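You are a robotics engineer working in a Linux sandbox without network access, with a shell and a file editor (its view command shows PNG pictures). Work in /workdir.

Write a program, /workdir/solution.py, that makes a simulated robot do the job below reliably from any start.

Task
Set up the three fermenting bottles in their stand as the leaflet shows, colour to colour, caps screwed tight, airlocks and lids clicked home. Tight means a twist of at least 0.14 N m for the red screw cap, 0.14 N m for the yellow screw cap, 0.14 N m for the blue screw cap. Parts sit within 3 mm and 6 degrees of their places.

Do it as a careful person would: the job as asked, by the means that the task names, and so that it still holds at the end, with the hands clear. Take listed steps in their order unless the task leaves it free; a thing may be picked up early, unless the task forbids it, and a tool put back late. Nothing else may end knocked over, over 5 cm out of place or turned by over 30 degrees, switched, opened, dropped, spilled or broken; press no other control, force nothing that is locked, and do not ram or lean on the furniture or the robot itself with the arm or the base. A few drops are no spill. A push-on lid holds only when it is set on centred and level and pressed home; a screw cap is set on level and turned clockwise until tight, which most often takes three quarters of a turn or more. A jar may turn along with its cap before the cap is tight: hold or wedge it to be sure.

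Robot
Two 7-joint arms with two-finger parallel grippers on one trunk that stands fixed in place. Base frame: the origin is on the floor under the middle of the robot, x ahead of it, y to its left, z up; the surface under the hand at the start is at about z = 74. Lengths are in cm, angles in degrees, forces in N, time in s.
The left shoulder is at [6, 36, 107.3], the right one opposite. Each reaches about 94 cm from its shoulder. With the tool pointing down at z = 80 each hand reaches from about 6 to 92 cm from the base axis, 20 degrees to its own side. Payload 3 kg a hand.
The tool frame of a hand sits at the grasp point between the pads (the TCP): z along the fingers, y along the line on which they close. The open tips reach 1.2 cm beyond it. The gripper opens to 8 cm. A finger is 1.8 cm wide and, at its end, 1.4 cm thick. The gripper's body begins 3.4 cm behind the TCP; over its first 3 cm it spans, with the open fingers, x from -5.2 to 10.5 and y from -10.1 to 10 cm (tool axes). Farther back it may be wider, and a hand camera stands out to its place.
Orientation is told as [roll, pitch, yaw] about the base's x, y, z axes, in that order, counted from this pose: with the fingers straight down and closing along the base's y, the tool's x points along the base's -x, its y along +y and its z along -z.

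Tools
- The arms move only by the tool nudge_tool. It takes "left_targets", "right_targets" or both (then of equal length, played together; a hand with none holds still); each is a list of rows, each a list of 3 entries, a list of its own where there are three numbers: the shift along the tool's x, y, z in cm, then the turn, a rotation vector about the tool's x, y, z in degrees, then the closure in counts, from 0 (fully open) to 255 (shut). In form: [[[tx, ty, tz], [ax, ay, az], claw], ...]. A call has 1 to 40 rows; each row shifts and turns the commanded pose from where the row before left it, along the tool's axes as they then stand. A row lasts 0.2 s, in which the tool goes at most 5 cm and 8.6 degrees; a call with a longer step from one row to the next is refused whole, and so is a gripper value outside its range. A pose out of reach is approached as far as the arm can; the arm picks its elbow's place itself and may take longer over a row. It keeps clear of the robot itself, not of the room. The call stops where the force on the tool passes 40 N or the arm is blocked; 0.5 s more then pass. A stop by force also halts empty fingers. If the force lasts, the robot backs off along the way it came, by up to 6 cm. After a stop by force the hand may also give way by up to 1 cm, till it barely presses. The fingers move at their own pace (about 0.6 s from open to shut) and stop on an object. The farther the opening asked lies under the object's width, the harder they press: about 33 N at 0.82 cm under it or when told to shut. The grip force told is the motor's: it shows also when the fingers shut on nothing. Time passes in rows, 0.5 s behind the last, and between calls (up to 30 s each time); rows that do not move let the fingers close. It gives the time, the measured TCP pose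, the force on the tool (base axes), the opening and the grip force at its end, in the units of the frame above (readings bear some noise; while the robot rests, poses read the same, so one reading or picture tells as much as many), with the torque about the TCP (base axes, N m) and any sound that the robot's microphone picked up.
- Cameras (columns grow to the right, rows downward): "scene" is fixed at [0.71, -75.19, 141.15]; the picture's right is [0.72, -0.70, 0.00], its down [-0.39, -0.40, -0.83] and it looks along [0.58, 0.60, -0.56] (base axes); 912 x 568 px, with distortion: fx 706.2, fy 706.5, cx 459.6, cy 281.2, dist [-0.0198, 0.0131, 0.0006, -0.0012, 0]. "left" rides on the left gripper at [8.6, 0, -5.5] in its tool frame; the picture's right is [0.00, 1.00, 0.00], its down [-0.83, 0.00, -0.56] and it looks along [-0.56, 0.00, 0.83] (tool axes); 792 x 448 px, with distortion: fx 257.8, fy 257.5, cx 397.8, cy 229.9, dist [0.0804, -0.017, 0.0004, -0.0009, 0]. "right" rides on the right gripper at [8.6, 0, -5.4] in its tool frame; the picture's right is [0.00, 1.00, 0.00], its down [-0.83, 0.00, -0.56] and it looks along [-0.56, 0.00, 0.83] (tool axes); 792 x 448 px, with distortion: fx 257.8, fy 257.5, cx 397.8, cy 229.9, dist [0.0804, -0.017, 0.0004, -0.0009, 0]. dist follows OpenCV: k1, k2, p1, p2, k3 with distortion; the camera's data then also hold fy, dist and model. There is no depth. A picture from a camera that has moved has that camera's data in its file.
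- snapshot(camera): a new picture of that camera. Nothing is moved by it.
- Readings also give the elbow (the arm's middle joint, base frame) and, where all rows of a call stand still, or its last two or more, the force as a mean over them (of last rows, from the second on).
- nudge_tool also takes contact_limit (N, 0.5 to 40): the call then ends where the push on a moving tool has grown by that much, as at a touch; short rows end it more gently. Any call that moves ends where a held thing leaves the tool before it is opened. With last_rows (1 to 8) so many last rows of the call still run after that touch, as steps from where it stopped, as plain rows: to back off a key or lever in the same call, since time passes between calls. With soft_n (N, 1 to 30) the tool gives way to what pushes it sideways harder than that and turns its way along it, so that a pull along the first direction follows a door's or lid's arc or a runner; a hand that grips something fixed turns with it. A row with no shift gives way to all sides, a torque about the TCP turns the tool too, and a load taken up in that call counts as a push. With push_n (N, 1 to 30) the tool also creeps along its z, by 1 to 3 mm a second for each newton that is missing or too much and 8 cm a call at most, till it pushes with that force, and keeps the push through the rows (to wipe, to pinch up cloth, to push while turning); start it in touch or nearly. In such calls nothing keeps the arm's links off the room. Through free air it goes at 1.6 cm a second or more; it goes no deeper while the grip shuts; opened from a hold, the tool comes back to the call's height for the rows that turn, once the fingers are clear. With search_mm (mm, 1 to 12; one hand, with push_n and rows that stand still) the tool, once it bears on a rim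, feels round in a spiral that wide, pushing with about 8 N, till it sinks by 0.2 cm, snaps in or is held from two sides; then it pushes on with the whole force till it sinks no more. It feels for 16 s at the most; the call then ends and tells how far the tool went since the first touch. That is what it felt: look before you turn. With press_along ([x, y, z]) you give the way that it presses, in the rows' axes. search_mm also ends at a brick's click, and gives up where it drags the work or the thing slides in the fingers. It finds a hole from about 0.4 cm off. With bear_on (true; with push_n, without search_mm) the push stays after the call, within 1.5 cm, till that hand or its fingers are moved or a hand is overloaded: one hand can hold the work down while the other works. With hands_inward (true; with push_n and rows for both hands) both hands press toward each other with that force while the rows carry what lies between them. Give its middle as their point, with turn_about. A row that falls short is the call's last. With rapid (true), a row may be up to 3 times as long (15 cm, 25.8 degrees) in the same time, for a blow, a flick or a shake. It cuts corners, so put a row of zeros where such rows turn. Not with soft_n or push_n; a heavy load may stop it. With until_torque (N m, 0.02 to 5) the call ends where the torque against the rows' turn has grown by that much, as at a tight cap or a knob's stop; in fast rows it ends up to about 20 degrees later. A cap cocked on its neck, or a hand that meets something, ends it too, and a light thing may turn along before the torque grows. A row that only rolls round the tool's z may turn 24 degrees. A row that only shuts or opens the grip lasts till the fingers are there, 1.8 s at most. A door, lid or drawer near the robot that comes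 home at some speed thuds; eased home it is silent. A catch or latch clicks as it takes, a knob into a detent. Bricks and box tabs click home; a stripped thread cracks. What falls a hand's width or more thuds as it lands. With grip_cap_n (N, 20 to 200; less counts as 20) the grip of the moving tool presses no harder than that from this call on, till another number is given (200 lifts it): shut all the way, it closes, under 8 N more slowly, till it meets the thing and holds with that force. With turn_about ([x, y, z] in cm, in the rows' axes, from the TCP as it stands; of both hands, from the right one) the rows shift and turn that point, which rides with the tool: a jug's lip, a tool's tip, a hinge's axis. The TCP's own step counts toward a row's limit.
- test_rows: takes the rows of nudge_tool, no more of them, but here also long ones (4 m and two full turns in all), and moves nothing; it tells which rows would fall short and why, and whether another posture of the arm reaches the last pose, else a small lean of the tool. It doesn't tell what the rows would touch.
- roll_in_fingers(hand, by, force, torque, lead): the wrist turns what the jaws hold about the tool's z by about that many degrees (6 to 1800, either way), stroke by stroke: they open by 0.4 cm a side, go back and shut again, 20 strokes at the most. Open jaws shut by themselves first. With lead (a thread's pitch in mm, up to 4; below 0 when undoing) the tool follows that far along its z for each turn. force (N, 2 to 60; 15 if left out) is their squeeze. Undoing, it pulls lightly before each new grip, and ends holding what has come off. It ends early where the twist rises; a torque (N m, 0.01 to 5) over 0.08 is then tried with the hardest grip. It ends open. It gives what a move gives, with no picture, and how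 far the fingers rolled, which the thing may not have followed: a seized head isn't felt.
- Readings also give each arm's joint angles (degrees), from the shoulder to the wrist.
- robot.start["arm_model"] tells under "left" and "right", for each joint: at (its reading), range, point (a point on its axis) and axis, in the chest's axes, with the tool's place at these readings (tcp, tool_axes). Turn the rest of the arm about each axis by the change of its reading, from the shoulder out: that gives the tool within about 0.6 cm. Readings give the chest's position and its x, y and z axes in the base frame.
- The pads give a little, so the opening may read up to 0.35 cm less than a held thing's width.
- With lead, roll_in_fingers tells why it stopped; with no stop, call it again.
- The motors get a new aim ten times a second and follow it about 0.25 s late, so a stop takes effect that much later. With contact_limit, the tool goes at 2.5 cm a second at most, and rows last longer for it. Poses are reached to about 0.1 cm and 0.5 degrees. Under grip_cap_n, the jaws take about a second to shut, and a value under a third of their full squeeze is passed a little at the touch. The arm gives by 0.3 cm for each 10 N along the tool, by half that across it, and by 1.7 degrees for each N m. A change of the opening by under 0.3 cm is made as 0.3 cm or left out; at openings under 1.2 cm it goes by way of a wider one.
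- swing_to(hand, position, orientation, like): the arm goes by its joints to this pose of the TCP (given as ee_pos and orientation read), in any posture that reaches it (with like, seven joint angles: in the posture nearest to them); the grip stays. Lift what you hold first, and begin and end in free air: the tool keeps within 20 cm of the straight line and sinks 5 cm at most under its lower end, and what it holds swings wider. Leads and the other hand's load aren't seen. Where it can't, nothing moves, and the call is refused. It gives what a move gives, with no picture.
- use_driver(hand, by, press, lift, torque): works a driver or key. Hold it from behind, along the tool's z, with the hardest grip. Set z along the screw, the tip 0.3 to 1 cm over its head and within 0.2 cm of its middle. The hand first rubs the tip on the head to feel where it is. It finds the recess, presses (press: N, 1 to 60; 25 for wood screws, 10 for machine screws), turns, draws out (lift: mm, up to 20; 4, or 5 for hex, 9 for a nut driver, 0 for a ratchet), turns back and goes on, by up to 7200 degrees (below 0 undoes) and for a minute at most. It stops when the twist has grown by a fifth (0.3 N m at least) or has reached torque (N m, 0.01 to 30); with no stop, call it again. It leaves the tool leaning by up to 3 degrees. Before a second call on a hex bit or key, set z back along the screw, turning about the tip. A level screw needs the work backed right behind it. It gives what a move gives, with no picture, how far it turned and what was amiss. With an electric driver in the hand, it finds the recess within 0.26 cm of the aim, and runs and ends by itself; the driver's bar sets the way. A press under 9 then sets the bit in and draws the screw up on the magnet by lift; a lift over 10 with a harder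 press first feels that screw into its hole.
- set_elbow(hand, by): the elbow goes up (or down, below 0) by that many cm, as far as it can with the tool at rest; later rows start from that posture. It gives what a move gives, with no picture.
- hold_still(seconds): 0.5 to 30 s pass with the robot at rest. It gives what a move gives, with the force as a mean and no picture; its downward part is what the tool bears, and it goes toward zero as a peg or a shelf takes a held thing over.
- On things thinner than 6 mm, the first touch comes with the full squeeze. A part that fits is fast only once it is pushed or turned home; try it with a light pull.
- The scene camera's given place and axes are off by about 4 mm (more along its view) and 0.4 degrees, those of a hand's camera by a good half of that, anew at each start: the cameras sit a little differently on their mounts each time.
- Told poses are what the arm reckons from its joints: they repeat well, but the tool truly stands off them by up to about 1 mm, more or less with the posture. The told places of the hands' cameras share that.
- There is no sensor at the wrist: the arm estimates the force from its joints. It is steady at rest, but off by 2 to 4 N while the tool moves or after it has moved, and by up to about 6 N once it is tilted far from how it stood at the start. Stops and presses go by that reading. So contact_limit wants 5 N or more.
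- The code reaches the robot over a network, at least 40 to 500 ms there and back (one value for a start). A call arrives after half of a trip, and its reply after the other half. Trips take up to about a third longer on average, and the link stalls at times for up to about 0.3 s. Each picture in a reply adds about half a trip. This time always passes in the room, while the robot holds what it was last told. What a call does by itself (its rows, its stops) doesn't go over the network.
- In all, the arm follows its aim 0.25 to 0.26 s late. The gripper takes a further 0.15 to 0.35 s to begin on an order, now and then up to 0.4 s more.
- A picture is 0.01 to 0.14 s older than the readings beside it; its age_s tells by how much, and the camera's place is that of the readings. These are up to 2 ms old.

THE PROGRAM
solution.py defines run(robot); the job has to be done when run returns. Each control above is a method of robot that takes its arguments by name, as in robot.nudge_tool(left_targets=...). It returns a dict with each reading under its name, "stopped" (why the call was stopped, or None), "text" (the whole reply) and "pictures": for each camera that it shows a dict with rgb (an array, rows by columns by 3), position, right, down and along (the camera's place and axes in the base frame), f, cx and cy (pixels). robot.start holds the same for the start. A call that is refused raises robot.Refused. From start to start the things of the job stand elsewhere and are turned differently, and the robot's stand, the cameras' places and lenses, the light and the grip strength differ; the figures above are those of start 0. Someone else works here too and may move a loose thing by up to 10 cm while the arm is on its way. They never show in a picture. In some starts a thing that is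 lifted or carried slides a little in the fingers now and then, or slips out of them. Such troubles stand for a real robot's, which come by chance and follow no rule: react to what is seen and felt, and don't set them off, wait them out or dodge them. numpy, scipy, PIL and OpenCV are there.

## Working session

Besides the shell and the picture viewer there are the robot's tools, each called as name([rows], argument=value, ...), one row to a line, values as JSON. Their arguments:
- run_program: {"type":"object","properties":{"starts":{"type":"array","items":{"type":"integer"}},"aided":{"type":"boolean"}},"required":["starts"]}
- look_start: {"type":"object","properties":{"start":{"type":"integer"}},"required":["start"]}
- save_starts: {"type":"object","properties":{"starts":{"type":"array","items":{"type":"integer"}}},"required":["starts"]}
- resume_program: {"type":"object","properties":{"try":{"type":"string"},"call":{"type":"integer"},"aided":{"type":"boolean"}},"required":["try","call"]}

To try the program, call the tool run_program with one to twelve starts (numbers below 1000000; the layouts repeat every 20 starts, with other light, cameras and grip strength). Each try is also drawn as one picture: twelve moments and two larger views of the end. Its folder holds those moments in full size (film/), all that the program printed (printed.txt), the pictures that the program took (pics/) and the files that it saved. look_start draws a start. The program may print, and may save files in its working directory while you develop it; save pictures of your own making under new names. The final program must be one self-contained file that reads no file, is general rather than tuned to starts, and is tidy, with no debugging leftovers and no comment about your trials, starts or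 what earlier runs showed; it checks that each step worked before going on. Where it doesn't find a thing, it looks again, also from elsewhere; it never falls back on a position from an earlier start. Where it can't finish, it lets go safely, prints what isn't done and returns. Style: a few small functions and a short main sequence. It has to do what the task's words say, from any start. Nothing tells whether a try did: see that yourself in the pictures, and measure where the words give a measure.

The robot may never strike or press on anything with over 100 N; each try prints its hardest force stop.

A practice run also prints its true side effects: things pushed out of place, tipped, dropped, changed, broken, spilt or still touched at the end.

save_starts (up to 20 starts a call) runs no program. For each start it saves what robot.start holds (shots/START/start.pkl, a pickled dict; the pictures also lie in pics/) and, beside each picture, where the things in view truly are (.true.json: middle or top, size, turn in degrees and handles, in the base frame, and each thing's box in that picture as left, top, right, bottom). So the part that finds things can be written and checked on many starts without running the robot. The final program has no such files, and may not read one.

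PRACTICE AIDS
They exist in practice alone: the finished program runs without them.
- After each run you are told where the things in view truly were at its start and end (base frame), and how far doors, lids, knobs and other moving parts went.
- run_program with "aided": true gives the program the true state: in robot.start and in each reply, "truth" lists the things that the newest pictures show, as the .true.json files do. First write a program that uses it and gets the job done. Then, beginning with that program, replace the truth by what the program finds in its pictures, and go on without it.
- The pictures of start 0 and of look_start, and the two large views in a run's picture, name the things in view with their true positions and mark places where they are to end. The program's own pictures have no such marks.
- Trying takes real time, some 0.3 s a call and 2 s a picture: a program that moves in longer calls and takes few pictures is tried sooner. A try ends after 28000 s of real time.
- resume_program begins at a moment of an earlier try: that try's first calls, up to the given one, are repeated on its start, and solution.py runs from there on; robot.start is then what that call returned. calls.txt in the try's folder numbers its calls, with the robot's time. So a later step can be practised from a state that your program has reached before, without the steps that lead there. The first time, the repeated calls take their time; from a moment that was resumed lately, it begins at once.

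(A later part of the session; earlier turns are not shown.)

run_program(starts=[102,104,108,110,112], aided=true)

```text
start 102: the program ran to its end; ended at 2141 s after 1041 calls; force stops 0; side effects: none; picture: runs/022_start102/film.png
truly, at the start (base frame, cm): bottle stand middle [60.8, 3.7, 75.5], turned -179.0 degrees; red brew bottle middle [68.1, 35.8, 80.3], turned -154.0 degrees; red neck ring middle [47.5, 22.9, 74.5], turned -156.0 degrees; airlock bell middle [64.2, 17.0, 75.5], turned -120.0 degrees; yellow brew bottle middle [84.1, 30.9, 80.3], turned -28.0 degrees; yellow neck ring middle [48.0, -8.6, 74.5], turned 15.0 degrees; airlock bell middle [69.2, -6.6, 75.5], turned -95.0 degrees; blue brew bottle middle [67.5, 24.7, 80.3], turned 86.0 degrees; blue neck ring middle [53.9, 14.2, 74.5], turned 110.0 degrees; airlock bell middle [54.5, -39.0, 75.5], turned -175.0 degrees; red screw cap middle [67.5, -11.7, 75.1], turned -67.0 degrees; red airlock middle [75.2, -24.3, 75.5], turned 156.0 degrees; red vented lid middle [69.1, -50.4, 75.0], turned -69.0 degrees; yellow screw cap middle [51.3, 39.2, 75.1], turned 52.0 degrees; yellow airlock middle [54.8, -21.5, 75.5], turned -132.0 degrees; yellow vented lid middle [62.5, -23.1, 75.0], turned 159.0 degrees
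truly, at the end (base frame, cm): bottle stand middle [60.9, 3.7, 75.5], turned -179.0 degrees; red brew bottle middle [69.0, 3.7, 81.3], turned -71.0 degrees; red neck ring middle [69.0, 3.7, 85.2], turned -161.0 degrees; airlock bell middle [61.1, 3.8, 91.6], turned -140.0 degrees; yellow brew bottle middle [61.1, 3.8, 81.3], turned -53.0 degrees; yellow neck ring middle [61.0, 3.8, 85.2], turned 115.0 degrees; airlock bell middle [69.2, -6.6, 75.5], turned -95.0 degrees; blue brew bottle middle [59.4, 20.6, 76.7], turned 119.0 degrees; blue neck ring middle [53.5, 13.8, 74.5], turned 111.0 degrees; airlock bell middle [69.1, 3.8, 91.6], turned -54.0 degrees; red screw cap middle [69.0, 3.7, 87.4], turned -163.0 degrees; red airlock middle [69.0, 3.7, 89.8], turned -118.0 degrees; red vented lid middle [69.0, 3.7, 92.6], turned -91.0 degrees; yellow screw cap middle [61.1, 3.8, 87.4], turned -113.0 degrees; yellow airlock middle [61.1, 3.8, 89.8], turned -90.0 degrees; yellow vented lid middle [61.1, 3.8, 92.6], turned -152.0 degrees
(practice drop) red bottle 7.4 true-est [-0.44  0.56  0.  ] tilt 0 yaw -154.0
the red bottle slipped out of the fingers; looking again
(practice drop) blue bottle 6.7 true-est [-8.26 -4.1  -3.6 ] tilt 90 yaw 119.0
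the blue bottle slipped out of the fingers; looking again
the fingers missed the blue bottle; looking again
the fingers missed the blue bottle; looking again
the fingers missed the blue bottle; looking again
the fingers missed the blue bottle; looking again
(practice drop) yellow ring 10.0 true-est [0.85 0.9  0.  ] tilt 0 yaw 15.0
the yellow ring slipped out of the fingers; looking again
the yellow cap is down, with a twist of 0.29 N m
the red cap is down, with a twist of 0.30 N m
(practice drop) red airlock 13.9 true-est [-3.31  3.38 -0.  ] tilt 90 yaw 67.0
the red airlock slipped out of the fingers; looking again
(practice drop) yellow lid 6.7 true-est [-0.46 -0.46  0.  ] tilt 0 yaw 158.0
the yellow lid slipped out of the fingers; looking again
(practice drop) red lid 6.1 true-est [-1.08 -0.38  0.  ] tilt 0 yaw -68.0
the red lid slipped out of the fingers; looking again
the red lid slipped out of the fingers; looking again
not done: the blue bottle from its bottle on

start 104: the program ran to its end; ended at 2081 s after 1233 calls; force stops 0; side effects: none; picture: runs/022_start104/film.png
truly, at the start (base frame, cm): bottle stand middle [54.7, -7.4, 75.5], turned -147.0 degrees; red brew bottle middle [73.8, 38.1, 80.3], turned -133.0 degrees; red neck ring middle [61.1, 15.1, 74.5], turned -111.0 degrees; airlock bell middle [55.9, -24.2, 75.5], turned 126.0 degrees; yellow brew bottle middle [73.0, 28.9, 80.3], turned 131.0 degrees; yellow neck ring middle [41.2, 8.7, 74.5], turned -132.0 degrees; airlock bell middle [54.6, -40.3, 75.5], turned 13.0 degrees; blue brew bottle middle [54.1, 29.0, 80.3], turned 138.0 degrees; blue neck ring middle [53.2, 7.5, 74.5], turned -103.0 degrees; airlock bell middle [49.2, -22.2, 75.5], turned -88.0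 degrees; red screw cap middle [41.3, 35.3, 75.1], turned -67.0 degrees; red airlock middle [67.3, -49.8, 75.5], turned 82.0 degrees; red vented lid middle [43.8, -32.2, 75.0], turned -100.0 degrees; yellow screw cap middle [65.3, 41.3, 75.1], turned -80.0 degrees; yellow airlock middle [72.0, -36.9, 75.5], turned 94.0 degrees; yellow vented lid middle [44.2, -41.0, 75.0], turned 122.0 degrees
truly, at the end (base frame, cm): bottle stand middle [54.7, -7.4, 75.5], turned -148.0 degrees; red brew bottle middle [61.6, -3.1, 81.3], turned -123.0 degrees; red neck ring middle [61.6, -3.2, 85.2], turned -94.0 degrees; airlock bell middle [54.8, -24.4, 74.9], turned 97.0 degrees; yellow brew bottle middle [54.9, -7.4, 81.3], turned 178.0 degrees; yellow neck ring middle [54.9, -7.4, 85.2], turned -95.0 degrees; airlock bell middle [54.7, -7.4, 91.6], turned 70.0 degrees; blue brew bottle middle [47.9, -11.6, 81.3], turned 66.0 degrees; blue neck ring middle [47.8, -11.6, 85.2], turned -154.0 degrees; airlock bell middle [61.7, -3.3, 91.6], turned -48.0 degrees; red screw cap middle [61.6, -3.1, 87.4], turned 94.0 degrees; red airlock middle [61.6, -3.1, 89.8], turned 60.0 degrees; red vented lid middle [61.6, -3.1, 92.6], turned -50.0 degrees; yellow screw cap middle [54.9, -7.4, 87.4], turned 25.0 degrees; yellow airlock middle [54.9, -7.4, 89.8], turned 135.0 degrees; yellow vented lid middle [54.9, -7.4, 92.6], turned -158.0 degrees
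(practice drop) red bottle 7.4 true-est [-0.59  0.63  0.  ] tilt 0 yaw -133.0
the red bottle slipped out of the fingers; looking again
(practice drop) blue bottle 6.7 true-est [ 0.63 -0.34  0.  ] tilt 0 yaw 138.0
the blue bottle slipped out of the fingers; looking again
(practice drop) yellow ring 10.0 true-est [1.19 0.14 0.  ] tilt 0 yaw -135.0
the yellow ring slipped out of the fingers; looking again
the yellow cap is down, with a twist of 0.24 N m
(practice drop) red cap 7.3 true-est [ 0.09 -0.43 -0.05] tilt 0 yaw -67.0
the red cap slipped out of the fingers; looking again
the red cap is down, with a twist of 0.23 N m
(practice drop) blue cap 10.2 ?
the blue cap slipped out of the fingers; looking again
the blue cap is not where it was; looking again
the blue cap does not go in; looking again
the blue cap does not go in; looking again
the blue cap does not go in; looking again
(practice drop) white bell 6.1 true-est [-1.1  -0.21 -0.65] tilt 90 yaw 97.0
the white bell slipped out of the fingers; looking again
not done: the blue bottle from its cap on

start 108: the program ran to its end; ended at 2644 s after 1286 calls; force stops 0; side effects: none; picture: runs/022_start108/film.png
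truly, at the start (base frame, cm): bottle stand middle [61.6, -9.7, 75.5], turned -90.0 degrees; red brew bottle middle [60.9, 20.3, 80.3], turned 3.0 degrees; red neck ring middle [68.9, 16.0, 74.5], turned -134.0 degrees; airlock bell middle [47.0, -37.9, 75.5], turned -150.0 degrees; yellow brew bottle middle [86.8, 15.8, 80.3], turned 76.0 degrees; yellow neck ring middle [80.4, 32.8, 74.5], turned 42.0 degrees; airlock bell middle [54.7, -29.3, 75.5], turned -136.0 degrees; blue brew bottle middle [70.8, 0.5, 80.3], turned 97.0 degrees; blue neck ring middle [83.6, 24.8, 74.5], turned -47.0 degrees; airlock bell middle [54.4, -33.2, 75.5], turned -9.0 degrees; red screw cap middle [47.1, -1.2, 75.1], turned -65.0 degrees; red airlock middle [62.8, -59.9, 75.5], turned 33.0 degrees; red vented lid middle [54.5, -43.3, 75.0], turned -49.0 degrees; yellow screw cap middle [55.5, 8.0, 75.1], turned -64.0 degrees; yellow airlock middle [48.2, -16.5, 75.5], turned -57.0 degrees; yellow vented lid middle [46.1, -24.6, 75.0], turned 168.0 degrees
truly, at the end (base frame, cm): bottle stand middle [61.7, -9.7, 75.5], turned -90.0 degrees; red brew bottle middle [61.8, -1.7, 81.3], turned 30.0 degrees; red neck ring middle [61.8, -1.7, 85.2], turned -108.0 degrees; airlock bell middle [61.8, -9.8, 91.6], turned -80.0 degrees; yellow brew bottle middle [61.8, -9.7, 81.3], turned 84.0 degrees; yellow neck ring middle [61.8, -9.6, 85.2], turned 111.0 degrees; airlock bell middle [61.7, -1.5, 91.6], turned -126.0 degrees; blue brew bottle middle [61.8, -17.7, 81.3], turned 179.0 degrees; blue neck ring middle [61.8, -17.8, 85.2], turned 14.0 degrees; airlock bell middle [61.7, -17.8, 91.6], turned 21.0 degrees; red screw cap middle [61.8, -1.7, 87.4], turned -144.0 degrees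; red airlock middle [61.8, -1.7, 89.8], turned 53.0 degrees; red vented lid middle [61.8, -1.7, 92.6], turned 31.0 degrees; yellow screw cap middle [61.8, -9.7, 87.4], turned -174.0 degrees; yellow airlock middle [61.8, -9.7, 89.8], turned -40.0 degrees; yellow vented lid middle [61.8, -9.7, 92.6], turned -159.0 degrees
(practice drop) yellow bottle 7.4 true-est [-0.6   0.95 -0.  ] tilt 0 yaw 76.0
the yellow bottle slipped out of the fingers; looking again
(practice drop) red bottle 6.7 true-est [-0.77 -0.44  0.  ] tilt 0 yaw 3.0
the red bottle slipped out of the fingers; looking again
(practice drop) blue bottle 10.0 true-est [-0.78  0.58  0.  ] tilt 0 yaw 97.0
the blue bottle slipped out of the fingers; looking again
(practice drop) yellow cap 7.3 true-est [-0.81 -0.77 -0.05] tilt 0 yaw -63.0
the yellow cap slipped out of the fingers; looking again
the yellow cap is down, with a twist of 0.30 N m
(practice drop) red cap 10.2 true-est [ 1.35 -0.1  -0.05] tilt 0 yaw -71.0
the red cap slipped out of the fingers; looking again
the red cap is down, with a twist of 0.18 N m
(practice drop) blue cap 6.7 ?
the blue cap slipped out of the fingers; looking again
the blue cap is down, with a twist of 0.26 N m
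(practice drop) yellow airlock 7.1 true-est [ 0.26 -0.59 -0.  ] tilt 90 yaw -147.0
the yellow airlock slipped out of the fingers; looking again
the blue airlock slipped out of the fingers; looking again
(practice drop) white bell 10.0 true-est [ 0.43  0.74 -0.05] tilt 0 yaw -9.0
the white bell slipped out of the fingers; looking again
(practice drop) yellow lid 7.3 true-est [1.62 0.01 0.  ] tilt 0 yaw 170.0
the yellow lid slipped out of the fingers; looking again

start 110: the program ran to its end; ended at 1813 s after 995 calls; force stops 0; side effects: none; picture: runs/022_start110/film.png
truly, at the start (base frame, cm): bottle stand middle [61.3, 4.3, 75.5], turned -177.0 degrees; red brew bottle middle [82.3, 30.7, 80.3], turned 63.0 degrees; red neck ring middle [71.1, 33.7, 74.5], turned 73.0 degrees; airlock bell middle [55.0, -12.8, 75.5], turned -44.0 degrees; yellow brew bottle middle [68.3, 19.3, 80.3], turned 84.0 degrees; yellow neck ring middle [59.9, 21.0, 74.5], turned -54.0 degrees; airlock bell middle [52.7, -7.1, 75.5], turned 41.0 degrees; blue brew bottle middle [50.7, 24.5, 80.3], turned 106.0 degrees; blue neck ring middle [64.2, 40.4, 74.5], turned -166.0 degrees; airlock bell middle [47.5, -19.0, 75.5], turned -95.0 degrees; red screw cap middle [63.7, 28.4, 75.1], turned -100.0 degrees; red airlock middle [47.0, -25.5, 75.5], turned 144.0 degrees; red vented lid middle [60.1, -34.5, 75.0], turned -178.0 degrees; yellow screw cap middle [55.7, 13.9, 75.1], turned 14.0 degrees; yellow airlock middle [63.6, -44.9, 75.5], turned 86.0 degrees; yellow vented lid middle [79.1, -42.3, 75.0], turned 109.0 degrees
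truly, at the end (base frame, cm): bottle stand middle [61.3, 4.3, 75.5], turned -177.0 degrees; red brew bottle middle [69.4, 4.7, 81.3], turned 131.0 degrees; red neck ring middle [69.4, 4.7, 85.2], turned 131.0 degrees; airlock bell middle [69.5, 4.6, 91.6], turned -73.0 degrees; yellow brew bottle middle [61.4, 4.2, 81.3], turned 106.0 degrees; yellow neck ring middle [61.4, 4.2, 85.2], turned -50.0 degrees; airlock bell middle [52.7, -7.1, 75.5], turned 41.0 degrees; blue brew bottle middle [44.2, 20.3, 76.7], turned 117.0 degrees; blue neck ring middle [64.2, 40.4, 74.5], turned -166.0 degrees; airlock bell middle [61.4, 4.1, 91.6], turned -66.0 degrees; red screw cap middle [69.4, 4.7, 87.4], turned 135.0 degrees; red airlock middle [69.4, 4.7, 89.8], turned -100.0 degrees; red vented lid middle [69.4, 4.7, 92.6], turned -47.0 degrees; yellow screw cap middle [61.4, 4.2, 87.4], turned -114.0 degrees; yellow airlock middle [61.4, 4.2, 89.8], turned -90.0 degrees; yellow vented lid middle [61.4, 4.2, 92.6], turned 168.0 degrees
(practice drop) red bottle 7.4 true-est [-0.5   0.86  0.  ] tilt 0 yaw 63.0
the red bottle slipped out of the fingers; looking again
(practice drop) blue bottle 6.7 true-est [-6.55 -4.08 -3.6 ] tilt 90 yaw 117.0
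the blue bottle slipped out of the fingers; looking again
the fingers missed the blue bottle; looking again
the fingers missed the blue bottle; looking again
the fingers missed the blue bottle; looking again
the fingers missed the blue bottle; looking again
(practice drop) yellow ring 10.0 true-est [-1.    0.03  0.  ] tilt 0 yaw -43.0
the yellow ring slipped out of the fingers; looking again
the yellow cap is down, with a twist of 0.32 N m
the red cap is down, with a twist of 0.28 N m
(practice drop) red airlock 13.9 true-est [ 1.86 -0.17 -0.  ] tilt 90 yaw 57.0
the red airlock slipped out of the fingers; looking again
(practice drop) yellow lid 6.7 true-est [-0.1  -0.85  0.  ] tilt 0 yaw 108.0
the yellow lid slipped out of the fingers; looking again
(practice drop) red lid 6.1 true-est [-0.85 -0.21  0.  ] tilt 0 yaw -178.0
the red lid slipped out of the fingers; looking again
not done: the blue bottle from its bottle on

start 112: the program ran to its end; ended at 2315 s after 1215 calls; force stops 0; side effects: none; picture: runs/022_start112/film.png
truly, at the start (base frame, cm): bottle stand middle [52.9, -2.9, 75.5], turned -175.0 degrees; red brew bottle middle [58.0, 8.7, 80.3], turned 81.0 degrees; red neck ring middle [43.6, 42.2, 74.5], turned 104.0 degrees; airlock bell middle [53.5, -25.6, 75.5], turned 166.0 degrees; yellow brew bottle middle [64.6, 33.4, 80.3], turned -70.0 degrees; yellow neck ring middle [42.9, 34.0, 74.5], turned -102.0 degrees; airlock bell middle [44.9, -35.1, 75.5], turned -50.0 degrees; blue brew bottle middle [62.0, 23.9, 80.3], turned 162.0 degrees; blue neck ring middle [48.5, 20.1, 74.5], turned 3.0 degrees; airlock bell middle [49.8, -37.2, 75.5], turned 140.0 degrees; red screw cap middle [65.4, 13.8, 75.1], turned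 76.0 degrees; red airlock middle [79.9, -40.3, 75.5], turned -159.0 degrees; red vented lid middle [47.7, -12.9, 75.0], turned -159.0 degrees; yellow screw cap middle [54.3, 34.4, 75.1], turned -167.0 degrees; yellow airlock middle [57.7, -47.2, 75.5], turned -173.0 degrees; yellow vented lid middle [76.9, -33.5, 75.0], turned 177.0 degrees
truly, at the end (base frame, cm): bottle stand middle [52.9, -3.0, 75.5], turned -176.0 degrees; red brew bottle middle [61.0, -2.4, 81.3], turned 100.0 degrees; red neck ring middle [61.0, -2.4, 85.2], turned 145.0 degrees; yellow brew bottle middle [53.0, -3.0, 81.3], turned -67.0 degrees; yellow neck ring middle [52.9, -3.0, 85.2], turned -60.0 degrees; airlock bell middle [44.9, -35.1, 75.5], turned -50.0 degrees; blue brew bottle middle [44.9, -3.6, 81.3], turned -172.0 degrees; blue neck ring middle [44.9, -3.6, 85.2], turned 76.0 degrees; red screw cap middle [61.0, -2.4, 87.4], turned -54.0 degrees; red airlock middle [61.0, -2.4, 89.8], turned 105.0 degrees; red vented lid middle [61.0, -2.4, 92.6], turned -8.0 degrees; yellow screw cap middle [53.0, -3.0, 87.4], turned 36.0 degrees; yellow vented lid middle [53.0, -3.0, 92.6], turned -173.0 degrees; blue screw cap middle [44.9, -3.6, 87.4], turned 24.0 degrees; blue airlock middle [66.5, -8.8, 75.5], turned 6.0 degrees; blue vented lid middle [60.5, -24.4, 75.0], turned -60.0 degrees
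(practice drop) yellow bottle 6.2 true-est [-0.56  0.48 -0.  ] tilt 0 yaw -70.0
the yellow bottle slipped out of the fingers; looking again
(practice drop) red bottle 7.5 true-est [-0.15  1.01  0.  ] tilt 0 yaw 81.0
the red bottle slipped out of the fingers; looking again
(practice drop) blue bottle 17.7 true-est [-0.84  0.73  0.  ] tilt 0 yaw 163.0
the blue bottle slipped out of the fingers; looking again
the blue bottle slipped out of the fingers; looking again
the fingers missed the blue ring; looking again
the yellow cap is down, with a twist of 0.24 N m
the red cap is down, with a twist of 0.17 N m
the blue cap is down, with a twist of 0.17 N m
(practice drop) yellow airlock 6.2 true-est [-0.56 -0.47 -0.  ] tilt 90 yaw -83.0
the yellow airlock slipped out of the fingers; looking again
(practice drop) red airlock 6.0 true-est [-0.62  1.07 -0.  ] tilt 90 yaw -69.0
the red airlock slipped out of the fingers; looking again
(practice drop) blue airlock 17.1 ?
the blue airlock slipped out of the fingers; looking again
no hand gets at the blue airlock; looking again
no hand gets at the blue airlock; looking again
no hand gets at the blue airlock; looking again
no hand gets at the blue airlock; looking again
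(practice drop) white bell 13.0 true-est [ 0.17  0.62 -0.05] tilt 0 yaw 166.0
the white bell slipped out of the fingers; looking again
not done: the blue bottle from its airlock on
```

```bash
cd /workdir && wc -l src/*.py && ls dev runs | head -100 && cat src/a_model.py src/b_see.py
```

```text
  112 src/a_model.py
  178 src/b_see.py
  138 src/c_fit.py
  180 src/d_world.py
  222 src/e_arm.py
  139 src/f_plan.py
  390 src/g_job.py
 1359 total
dev:
base.py
build.py
cl1.py
cl2.py
cl3.py
data.py
debug.py
e1.py
e2.py
e3.py
e4.py
e5.py
e6.py
e7.py
ed.py
elb.py
f.sh
flip.py
ik.py
k.py
k10.py
k11.py
k2.py
k3.py
k4.py
k5.py
k6.py
k7.py
k8.py
k9.py
lib.py
mock.py
mont.py
p1.py
p2.py
p3.py
p4.py
p5.py
s1.py
slips.py
sv.py
sv2.py
sv3.py
sv4.py
sv5.py
sv6.py
sv7.py
t1.py
t10.py
t2.py
t3.py
t4.py
t5.py
t6.py
t7.py
t8.py
t9.py
util.py
x1.py
x2.py
x3.py
x4.py

runs:
002_start1
003_start0
004_start0
005_start0
006_start0
007_start0
008_start0
009_start0
010_start0
011_start0
012_start5
013_start20
013_start21
013_start22
013_start23
013_start24
013_start25
013_start26
013_start27
013_start28
013_start29
014_start30
014_start31
014_start32
014_start33
014_start34
014_start35
014_start36
014_start37
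014_start38
014_start39
015_start40
015_start47
015_start58
016_start40
"""Sets up three fermenting bottles in their stand. Lengths in cm, angles in degrees, forces in N."""
from dataclasses import dataclass, field, replace

import cv2
import numpy as np
from scipy import ndimage
from scipy.spatial import cKDTree
from scipy.spatial.transform import Rotation

UP = np.array([0.0, 0.0, 1.0])
TABLE = 74.0
COLOURS = ("yellow", "red", "blue")  # the middle one first, while there is most room round it
STEPS = ("bottle", "ring", "cap", "airlock", "bell", "lid")

# ---------------------------------------------------------------- the parts and the hand

# A part is a pile of tubes about its axis: outer radius, inner radius, from, to, share of its colour.
TUBES = {
    "bottle": [(2.72, 0, -3.58, -0.08, 1), (2.71, 0, -3.59, -0.07, 0), (2.73, 0, -3.12, -0.62, 1)],
    "ring": [(2.2, 1.57, -0.4, 0.53, 1)],
    "cap": [(1.84, 0, -1.1, 0.68, 1), (0.9, 0.48, 0.68, 1.12, 0), (0.49, 0, 0.68, 0.69, 0)],
    "airlock": [(1.5, 0, -1.19, 2.3, 0.9), (1.25, 0, 2.3, 2.35, 0.9), (1.52, 0, -0.43, 0.16, 1),
                (1.52, 0, 1.06, 1.08, 1), (0.4, 0, -3.02, 3.06, 0.8)],
    "bell": [(0.9, 0, 1.5, 1.53, 1), (0.9, 0, -1.47, 1.52, 1)],
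    "lid": [(1.8, 0, -0.92, 1.02, 1)],
}
RADIUS = {"bottle": 2.7, "ring": 2.2, "cap": 1.85, "airlock": 1.5, "bell": 0.9, "lid": 1.8}
HALF = {"bottle": 6.3, "ring": 0.5, "cap": 1.15, "airlock": 3.05, "bell": 1.55, "lid": 1.0}
WIDTH = {"bottle": 3.0, "ring": 4.4, "cap": 3.65, "airlock": 3.0, "bell": 1.8, "lid": 3.6}  # where it is held
# Height of each mounted part's middle over the table.
SEAT = {"bottle": 7.3, "ring": 11.2, "cap": 13.4, "airlock": 15.8, "bell": 17.6, "lid": 18.6}
STAND_SIZE = np.array([25.0, 9.0, 3.0])
HOLE = {"red": -8.0, "yellow": 0.0, "blue": 8.0}
HOLE_RADIUS, STRIP_ASIDE = 2.78, -3.8


@dataclass(eq=False)
class Part:
    """A round part. Its axis points to the end that is on top once it is mounted."""
    kind: str
    colour: str
    centre: np.ndarray
    axis: np.ndarray
    score: float = 0.0

    def __str__(self):
        return f"{self.colour} {self.kind}"

    @property
    def lying(self):
        return abs(self.axis[2]) < 0.5


def unit(v):
    return v / np.maximum(np.linalg.norm(v, axis=-1, keepdims=True), 1e-9)


def heading(yaw):
    a = np.radians(yaw)
    return np.stack([np.cos(a), np.sin(a), 0 * a], -1)


def azimuth(v):
    return np.degrees(np.arctan2(v[..., 1], v[..., 0]))


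def turn(vector):
    return Rotation.from_rotvec(vector, degrees=True).as_matrix()


def wrapped(degrees):
    return (degrees + 180) % 360 - 180


def angle(a, b):
    return np.degrees(np.arccos(np.clip((a * b).sum(-1), -1, 1)))


def square_to(axis, v):
    """The direction of v's share that is square to the axis."""
    return unit(v - axis * (v * axis).sum(-1, keepdims=True))


def across(axis):
    """Two unit vectors square to the axis and to each other."""
    u = unit(np.cross(axis, UP if abs(axis[2]) < 0.9 else [1.0, 0, 0]))
    return u, np.cross(axis, u)


def grid(*ranges):
    return np.stack(np.meshgrid(*ranges, indexing="ij"), -1)


def peak(values):
    return np.unravel_index(values.argmax(), values.shape)


def hand_balls(opening):
    """Balls (x, y, z, radius) that fill the hand, in the tool frame; the first ten are the fingers."""
    finger = [(0.7, 0.5, 0.8), (0.75, -0.4, 0.9), (1.2, -1.4, 1.0), (1.6, -2.3, 1.1), (1.7, -3.2, 1.1)]
    balls = [(0, s * (opening / 2 + y), z, r) for s in (-1, 1) for y, z, r in finger]
    balls += [(x, y, -4.7, 1.35) for x in (-0.9, 0.9) for y in np.linspace(-9, 9, 11)]
    balls += [(0, y, z, 2.6) for y in np.linspace(-7.8, 7.8, 7) for z in (-6.5, -9)]
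    balls += [(-3.8, 0, -5.7, 1.9), (9.3, 0, -6.4, 2.3), (6.5, 0, -8.2, 1.5), (4, 0, -9, 1.5)]
    balls += [(0, 0, z, 5.0) for z in (-13.5, -17, -21, -25)]
    balls += [(5, s * 5, -13, 2.8) for s in (-1, 1)]
    return np.array(balls, float)


HAND = len(hand_balls(0))


# ---------------------------------------------------------------- seeing

def ramp(x, low, high):
    return np.clip((x - low) / (high - low), 0, 1)


class Camera:
    """What is learnt about a hand camera: its white, its shift and turn on the mount, its arm's offset."""

    def __init__(self, picture):
        rgb = picture["rgb"]
        fingers = np.concatenate([rgb[-48:-8, 150:200], rgb[-48:-8, -192:-142]]).reshape(-1, 3)
        self.white = 2.05 * np.median(fingers, 0).astype(np.float32)
        self.fix, self.offset = np.zeros(6), np.zeros(3)


class View:
    """One picture, with a map of each part colour. balls are the fingers, in the base frame."""

    def __init__(self, picture, camera, balls):
        self.lens, self.camera, self.balls = picture, camera, balls
        self.told_axes = np.array([picture[k] for k in ("right", "down", "along")], float)
        self.rgb = cv2.GaussianBlur(picture["rgb"].astype(np.float32), (0, 0), 0.6) / camera.white
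        r, g, b = np.log(self.rgb + 0.02).transpose(2, 0, 1)
        warm, lemon, lit = r - g, g - b, ramp(self.rgb.max(2), 0.07, 0.16)
        grey, spot = abs(warm) + abs(lemon), cv2.GaussianBlur(b, (0, 0), 2.5) - cv2.GaussianBlur(b, (0, 0), 8)
        self.maps = {
            "red": ramp(warm - 0.8 * np.maximum(lemon, 0), 0.18, 0.62) * lit,
            "yellow": ramp(lemon - 1.1 * warm, 0.1, 0.54) * ramp(warm, 0, 0.08) * lit,
            "blue": ramp(-lemon, 0.02, 0.38) * lit,
            "white": ramp(grey, 0.45, 0.25) * ramp(spot, 0.03, 0.17) * lit,  # spots only: the table has glare
            "paper": ramp(grey, 0.42, 0.2) * ramp(self.rgb[..., 1], 0.15, 0.38),
        }

    @property
    def eye(self):
        return self.lens["position"] + self.camera.offset + self.camera.fix[:3] @ self.told_axes

    @property
    def axes(self):
        return turn(self.camera.fix[3:]).T @ self.told_axes

    def project(self, points):
        x, y, z = np.moveaxis((points - self.eye) @ self.axes.T, -1, 0)
        x, y = x / np.maximum(z, 0.1), y / np.maximum(z, 0.1)
        k1, k2, p1, p2, k3 = self.lens["dist"]
        r2 = np.minimum(x * x + y * y, 3.5)
        k = 1 + r2 * (k1 + r2 * (k2 + r2 * k3))
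        u = x * k + 2 * p1 * x * y + p2 * (r2 + 2 * x * x)
        v = y * k + 2 * p2 * x * y + p1 * (r2 + 2 * y * y)
        return np.stack([self.lens["f"] * u + self.lens["cx"], self.lens["fy"] * v + self.lens["cy"]], -1)

    def ray(self, pixel):
        k = self.lens
        matrix = np.array([[k["f"], 0, k["cx"]], [0, k["fy"], k["cy"]], [0, 0, 1]])
        x, y = cv2.undistortPoints(np.array([[pixel]], float), matrix, np.array(k["dist"], float))[0, 0]
        return np.array([x, y, 1]) @ self.axes

    def at_height(self, ray, z):
        return self.eye + ray * (z - self.eye[2]) / min(ray[2], -1e-3)

    def sample(self, image, points):
        """The image at a two-dimensional array of points."""
        return cv2.remap(image, self.project(points).astype(np.float32), None, cv2.INTER_LINEAR)

    def shows(self, points):
        """Which points are in the picture and not behind a finger."""
        pixels = self.project(points)
        inside = ((pixels > 3) & (pixels < np.array(self.rgb.shape[1::-1]) - 4)).all(-1)
        rays, balls = points - self.eye, self.balls[:, :3] - self.eye
        nearest = unit(rays) @ balls.T
        hit = (balls ** 2).sum(1) - nearest ** 2 < (self.balls[:, 3] + 0.15) ** 2
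        return inside & ~(hit & (nearest < np.linalg.norm(rays, axis=-1)[..., None] + 0.5)).any(-1)

    def blobs(self, colour):
        """Rays through the middles of the patches of a colour."""
        _, _, stats, middles = cv2.connectedComponentsWithStats((self.maps[colour] > 0.35).astype(np.uint8))
        return [self.ray(m) for m, s in zip(middles[1:], stats[1:]) if 25 < s[cv2.CC_STAT_AREA] < 12000]


def cast(parts, eye, rays):
    """How far each unit ray goes till it meets one of the parts, and the share of colour there."""
    depth, paint = np.full(rays.shape[:-1], np.inf), np.zeros(rays.shape[:-1], np.float32)
    for part in parts:
        start = eye - part.centre
        height, climb = start @ part.axis, rays @ part.axis + 1e-9
        slant = 1 - climb ** 2 + 1e-8
        middle = (height * climb - rays @ start) / slant
        miss = start @ start - height ** 2 - slant * middle ** 2
        for outer, inner, low, high, share in TUBES[part.kind]:
            body, bore = (np.sqrt(np.maximum(r * r - miss, 0) / slant) for r in (outer, inner))
            ends = np.sort([(low - height) / climb, (high - height) / climb], 0)
            enter = np.maximum(ends[0], middle - body)
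            enter = np.where(abs(enter - middle) < bore, middle + bore, enter)
            hit = (enter < np.minimum(ends[1], middle + body)) & (enter < depth)
            depth[hit], paint[hit] = enter[hit], share
    return depth, paint


def painted_middle(part):
    return part.centre + part.axis * np.mean(TUBES[part.kind][0][2:4])


def overlap(seen, paint, window):
    """For each shift, how well a painted shape and a colour map cover each other (0 to 1)."""
    both, found = cv2.matchTemplate(seen, paint, cv2.TM_CCORR), cv2.matchTemplate(seen ** 2, window, cv2.TM_CCORR)
    return both / (found + (paint ** 2).sum() - both + 1e-6)


def likeness(rgb, shape, window):
    """For each shift, how much a picture looks like a white shape on a darker ground (0 to 1)."""
    shape = cv2.GaussianBlur(shape, (0, 0), 0.8)
    alike = np.nan_to_num(cv2.matchTemplate(rgb.min(2), shape, cv2.TM_CCOEFF_NORMED, mask=window), posinf=0).clip(0, 1)
    pale = cv2.matchTemplate(ramp(rgb.min(2) / (rgb.max(2) + 0.05), 0.5, 0.7), shape, cv2.TM_CCORR) / (shape.sum() + 1e-6)
    return alike ** 3 * pale


def match(view, part, slack):
    """The part, slid level by up to slack to where its colour fits best; its score tells how well."""
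    step, middle = 0.15, painted_middle(part)
    size, play = int((np.hypot(RADIUS[part.kind], min(HALF[part.kind], 3)) + 0.5) / step), int(slack / step)
    axes = np.array(across(unit(middle - view.eye)))
    span = np.arange(-size - play, size + play + 1) * step
    points = middle + grid(span, span) @ axes
    inner = points[play:len(span) - play, play:len(span) - play]
    rays, visible = unit(inner - view.eye), view.shows(inner)
    depth, paint = cast([part], view.eye, rays)
    window = visible * cv2.dilate(np.float32(depth < np.inf), cv2.getStructuringElement(cv2.MORPH_ELLIPSE, (9, 9)))
    if part.colour == "white":
        top = paint * np.float32(ramp(view.eye[2] + depth.clip(max=1e3) * rays[..., 2] - middle[2], -0.2, 0))
        scores = np.maximum(*(likeness(view.sample(view.rgb, points), top + side * paint, window) for side in (0, 1)))
    else:
        levels = (0, 0.5) if part.kind in ("bottle", "airlock") else (0.4, 0.9)
        scores = overlap(ramp(view.sample(view.maps[part.colour], points), *levels), paint * visible, window)
    best = peak(scores)
    moved = view.at_height(middle + (np.array(best) - play) * step @ axes - view.eye, middle[2])
    return replace(part, centre=part.centre + moved - middle, score=float(scores[best]))


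def resting(kind, colour, where, axis):
    """A part that rests on the table with its coloured piece over the given place."""
    part = Part(kind, colour, np.zeros(3), axis)
    part.centre = np.append((where - painted_middle(part))[:2], TABLE + (RADIUS if part.lying else HALF)[kind])
    return part


def apart(a, b):
    return np.linalg.norm((a - b)[..., :2], axis=-1)


def confirm(views, part, slack=0.75, most=None):
    """The part as the nearest views see it; near ones count most, those that it is hidden from least."""
    views = sorted((v for v in views if v.shows(painted_middle(part))), key=lambda v: apart(v.eye, part.centre))[:most]
    if not views:
        return replace(part, score=0.0)
    fits = [match(v, part, slack) for v in views]
    scores = np.array([p.score for p in fits])
    weights = (0.1 + ramp(scores, 0.4, 0.7)) / [np.sum((v.eye - part.centre) ** 2) for v in views]
    centre = np.average([p.centre for p in fits], 0, weights * (scores + 0.01) ** 3)
    return replace(part, centre=centre, score=np.average(scores, 0, weights))


def candidates(views, kind, colour, axes, near):
    """All places that near accepts where such a part may rest, with the best of the given axes."""
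    height = painted_middle(resting(kind, colour, np.zeros(3), axes[0]))[2]
    spots = [(v, v.at_height(ray, height)) for v in views for ray in v.blobs(colour)]
    rough = [match(v, resting(kind, colour, w, axes[0]), 2.4 if kind == "bottle" else 1.2) for v, w in spots if near(w)]
    tried, found = [], []
    for guess in sorted(rough, key=lambda p: -p.score):
        where = painted_middle(guess)
        if guess.score > 0.4 and all(apart(where, w) > 1.2 for w in tried):
            tried.append(where)
            if confirm(views, guess).score > 0.35:
                poses = [confirm(views, resting(kind, colour, where, a), 1.0, 3) for a in axes]
                found.append(confirm(views, max(poses, key=lambda p: p.score - 0.08 * p.lying)))
    return found
```

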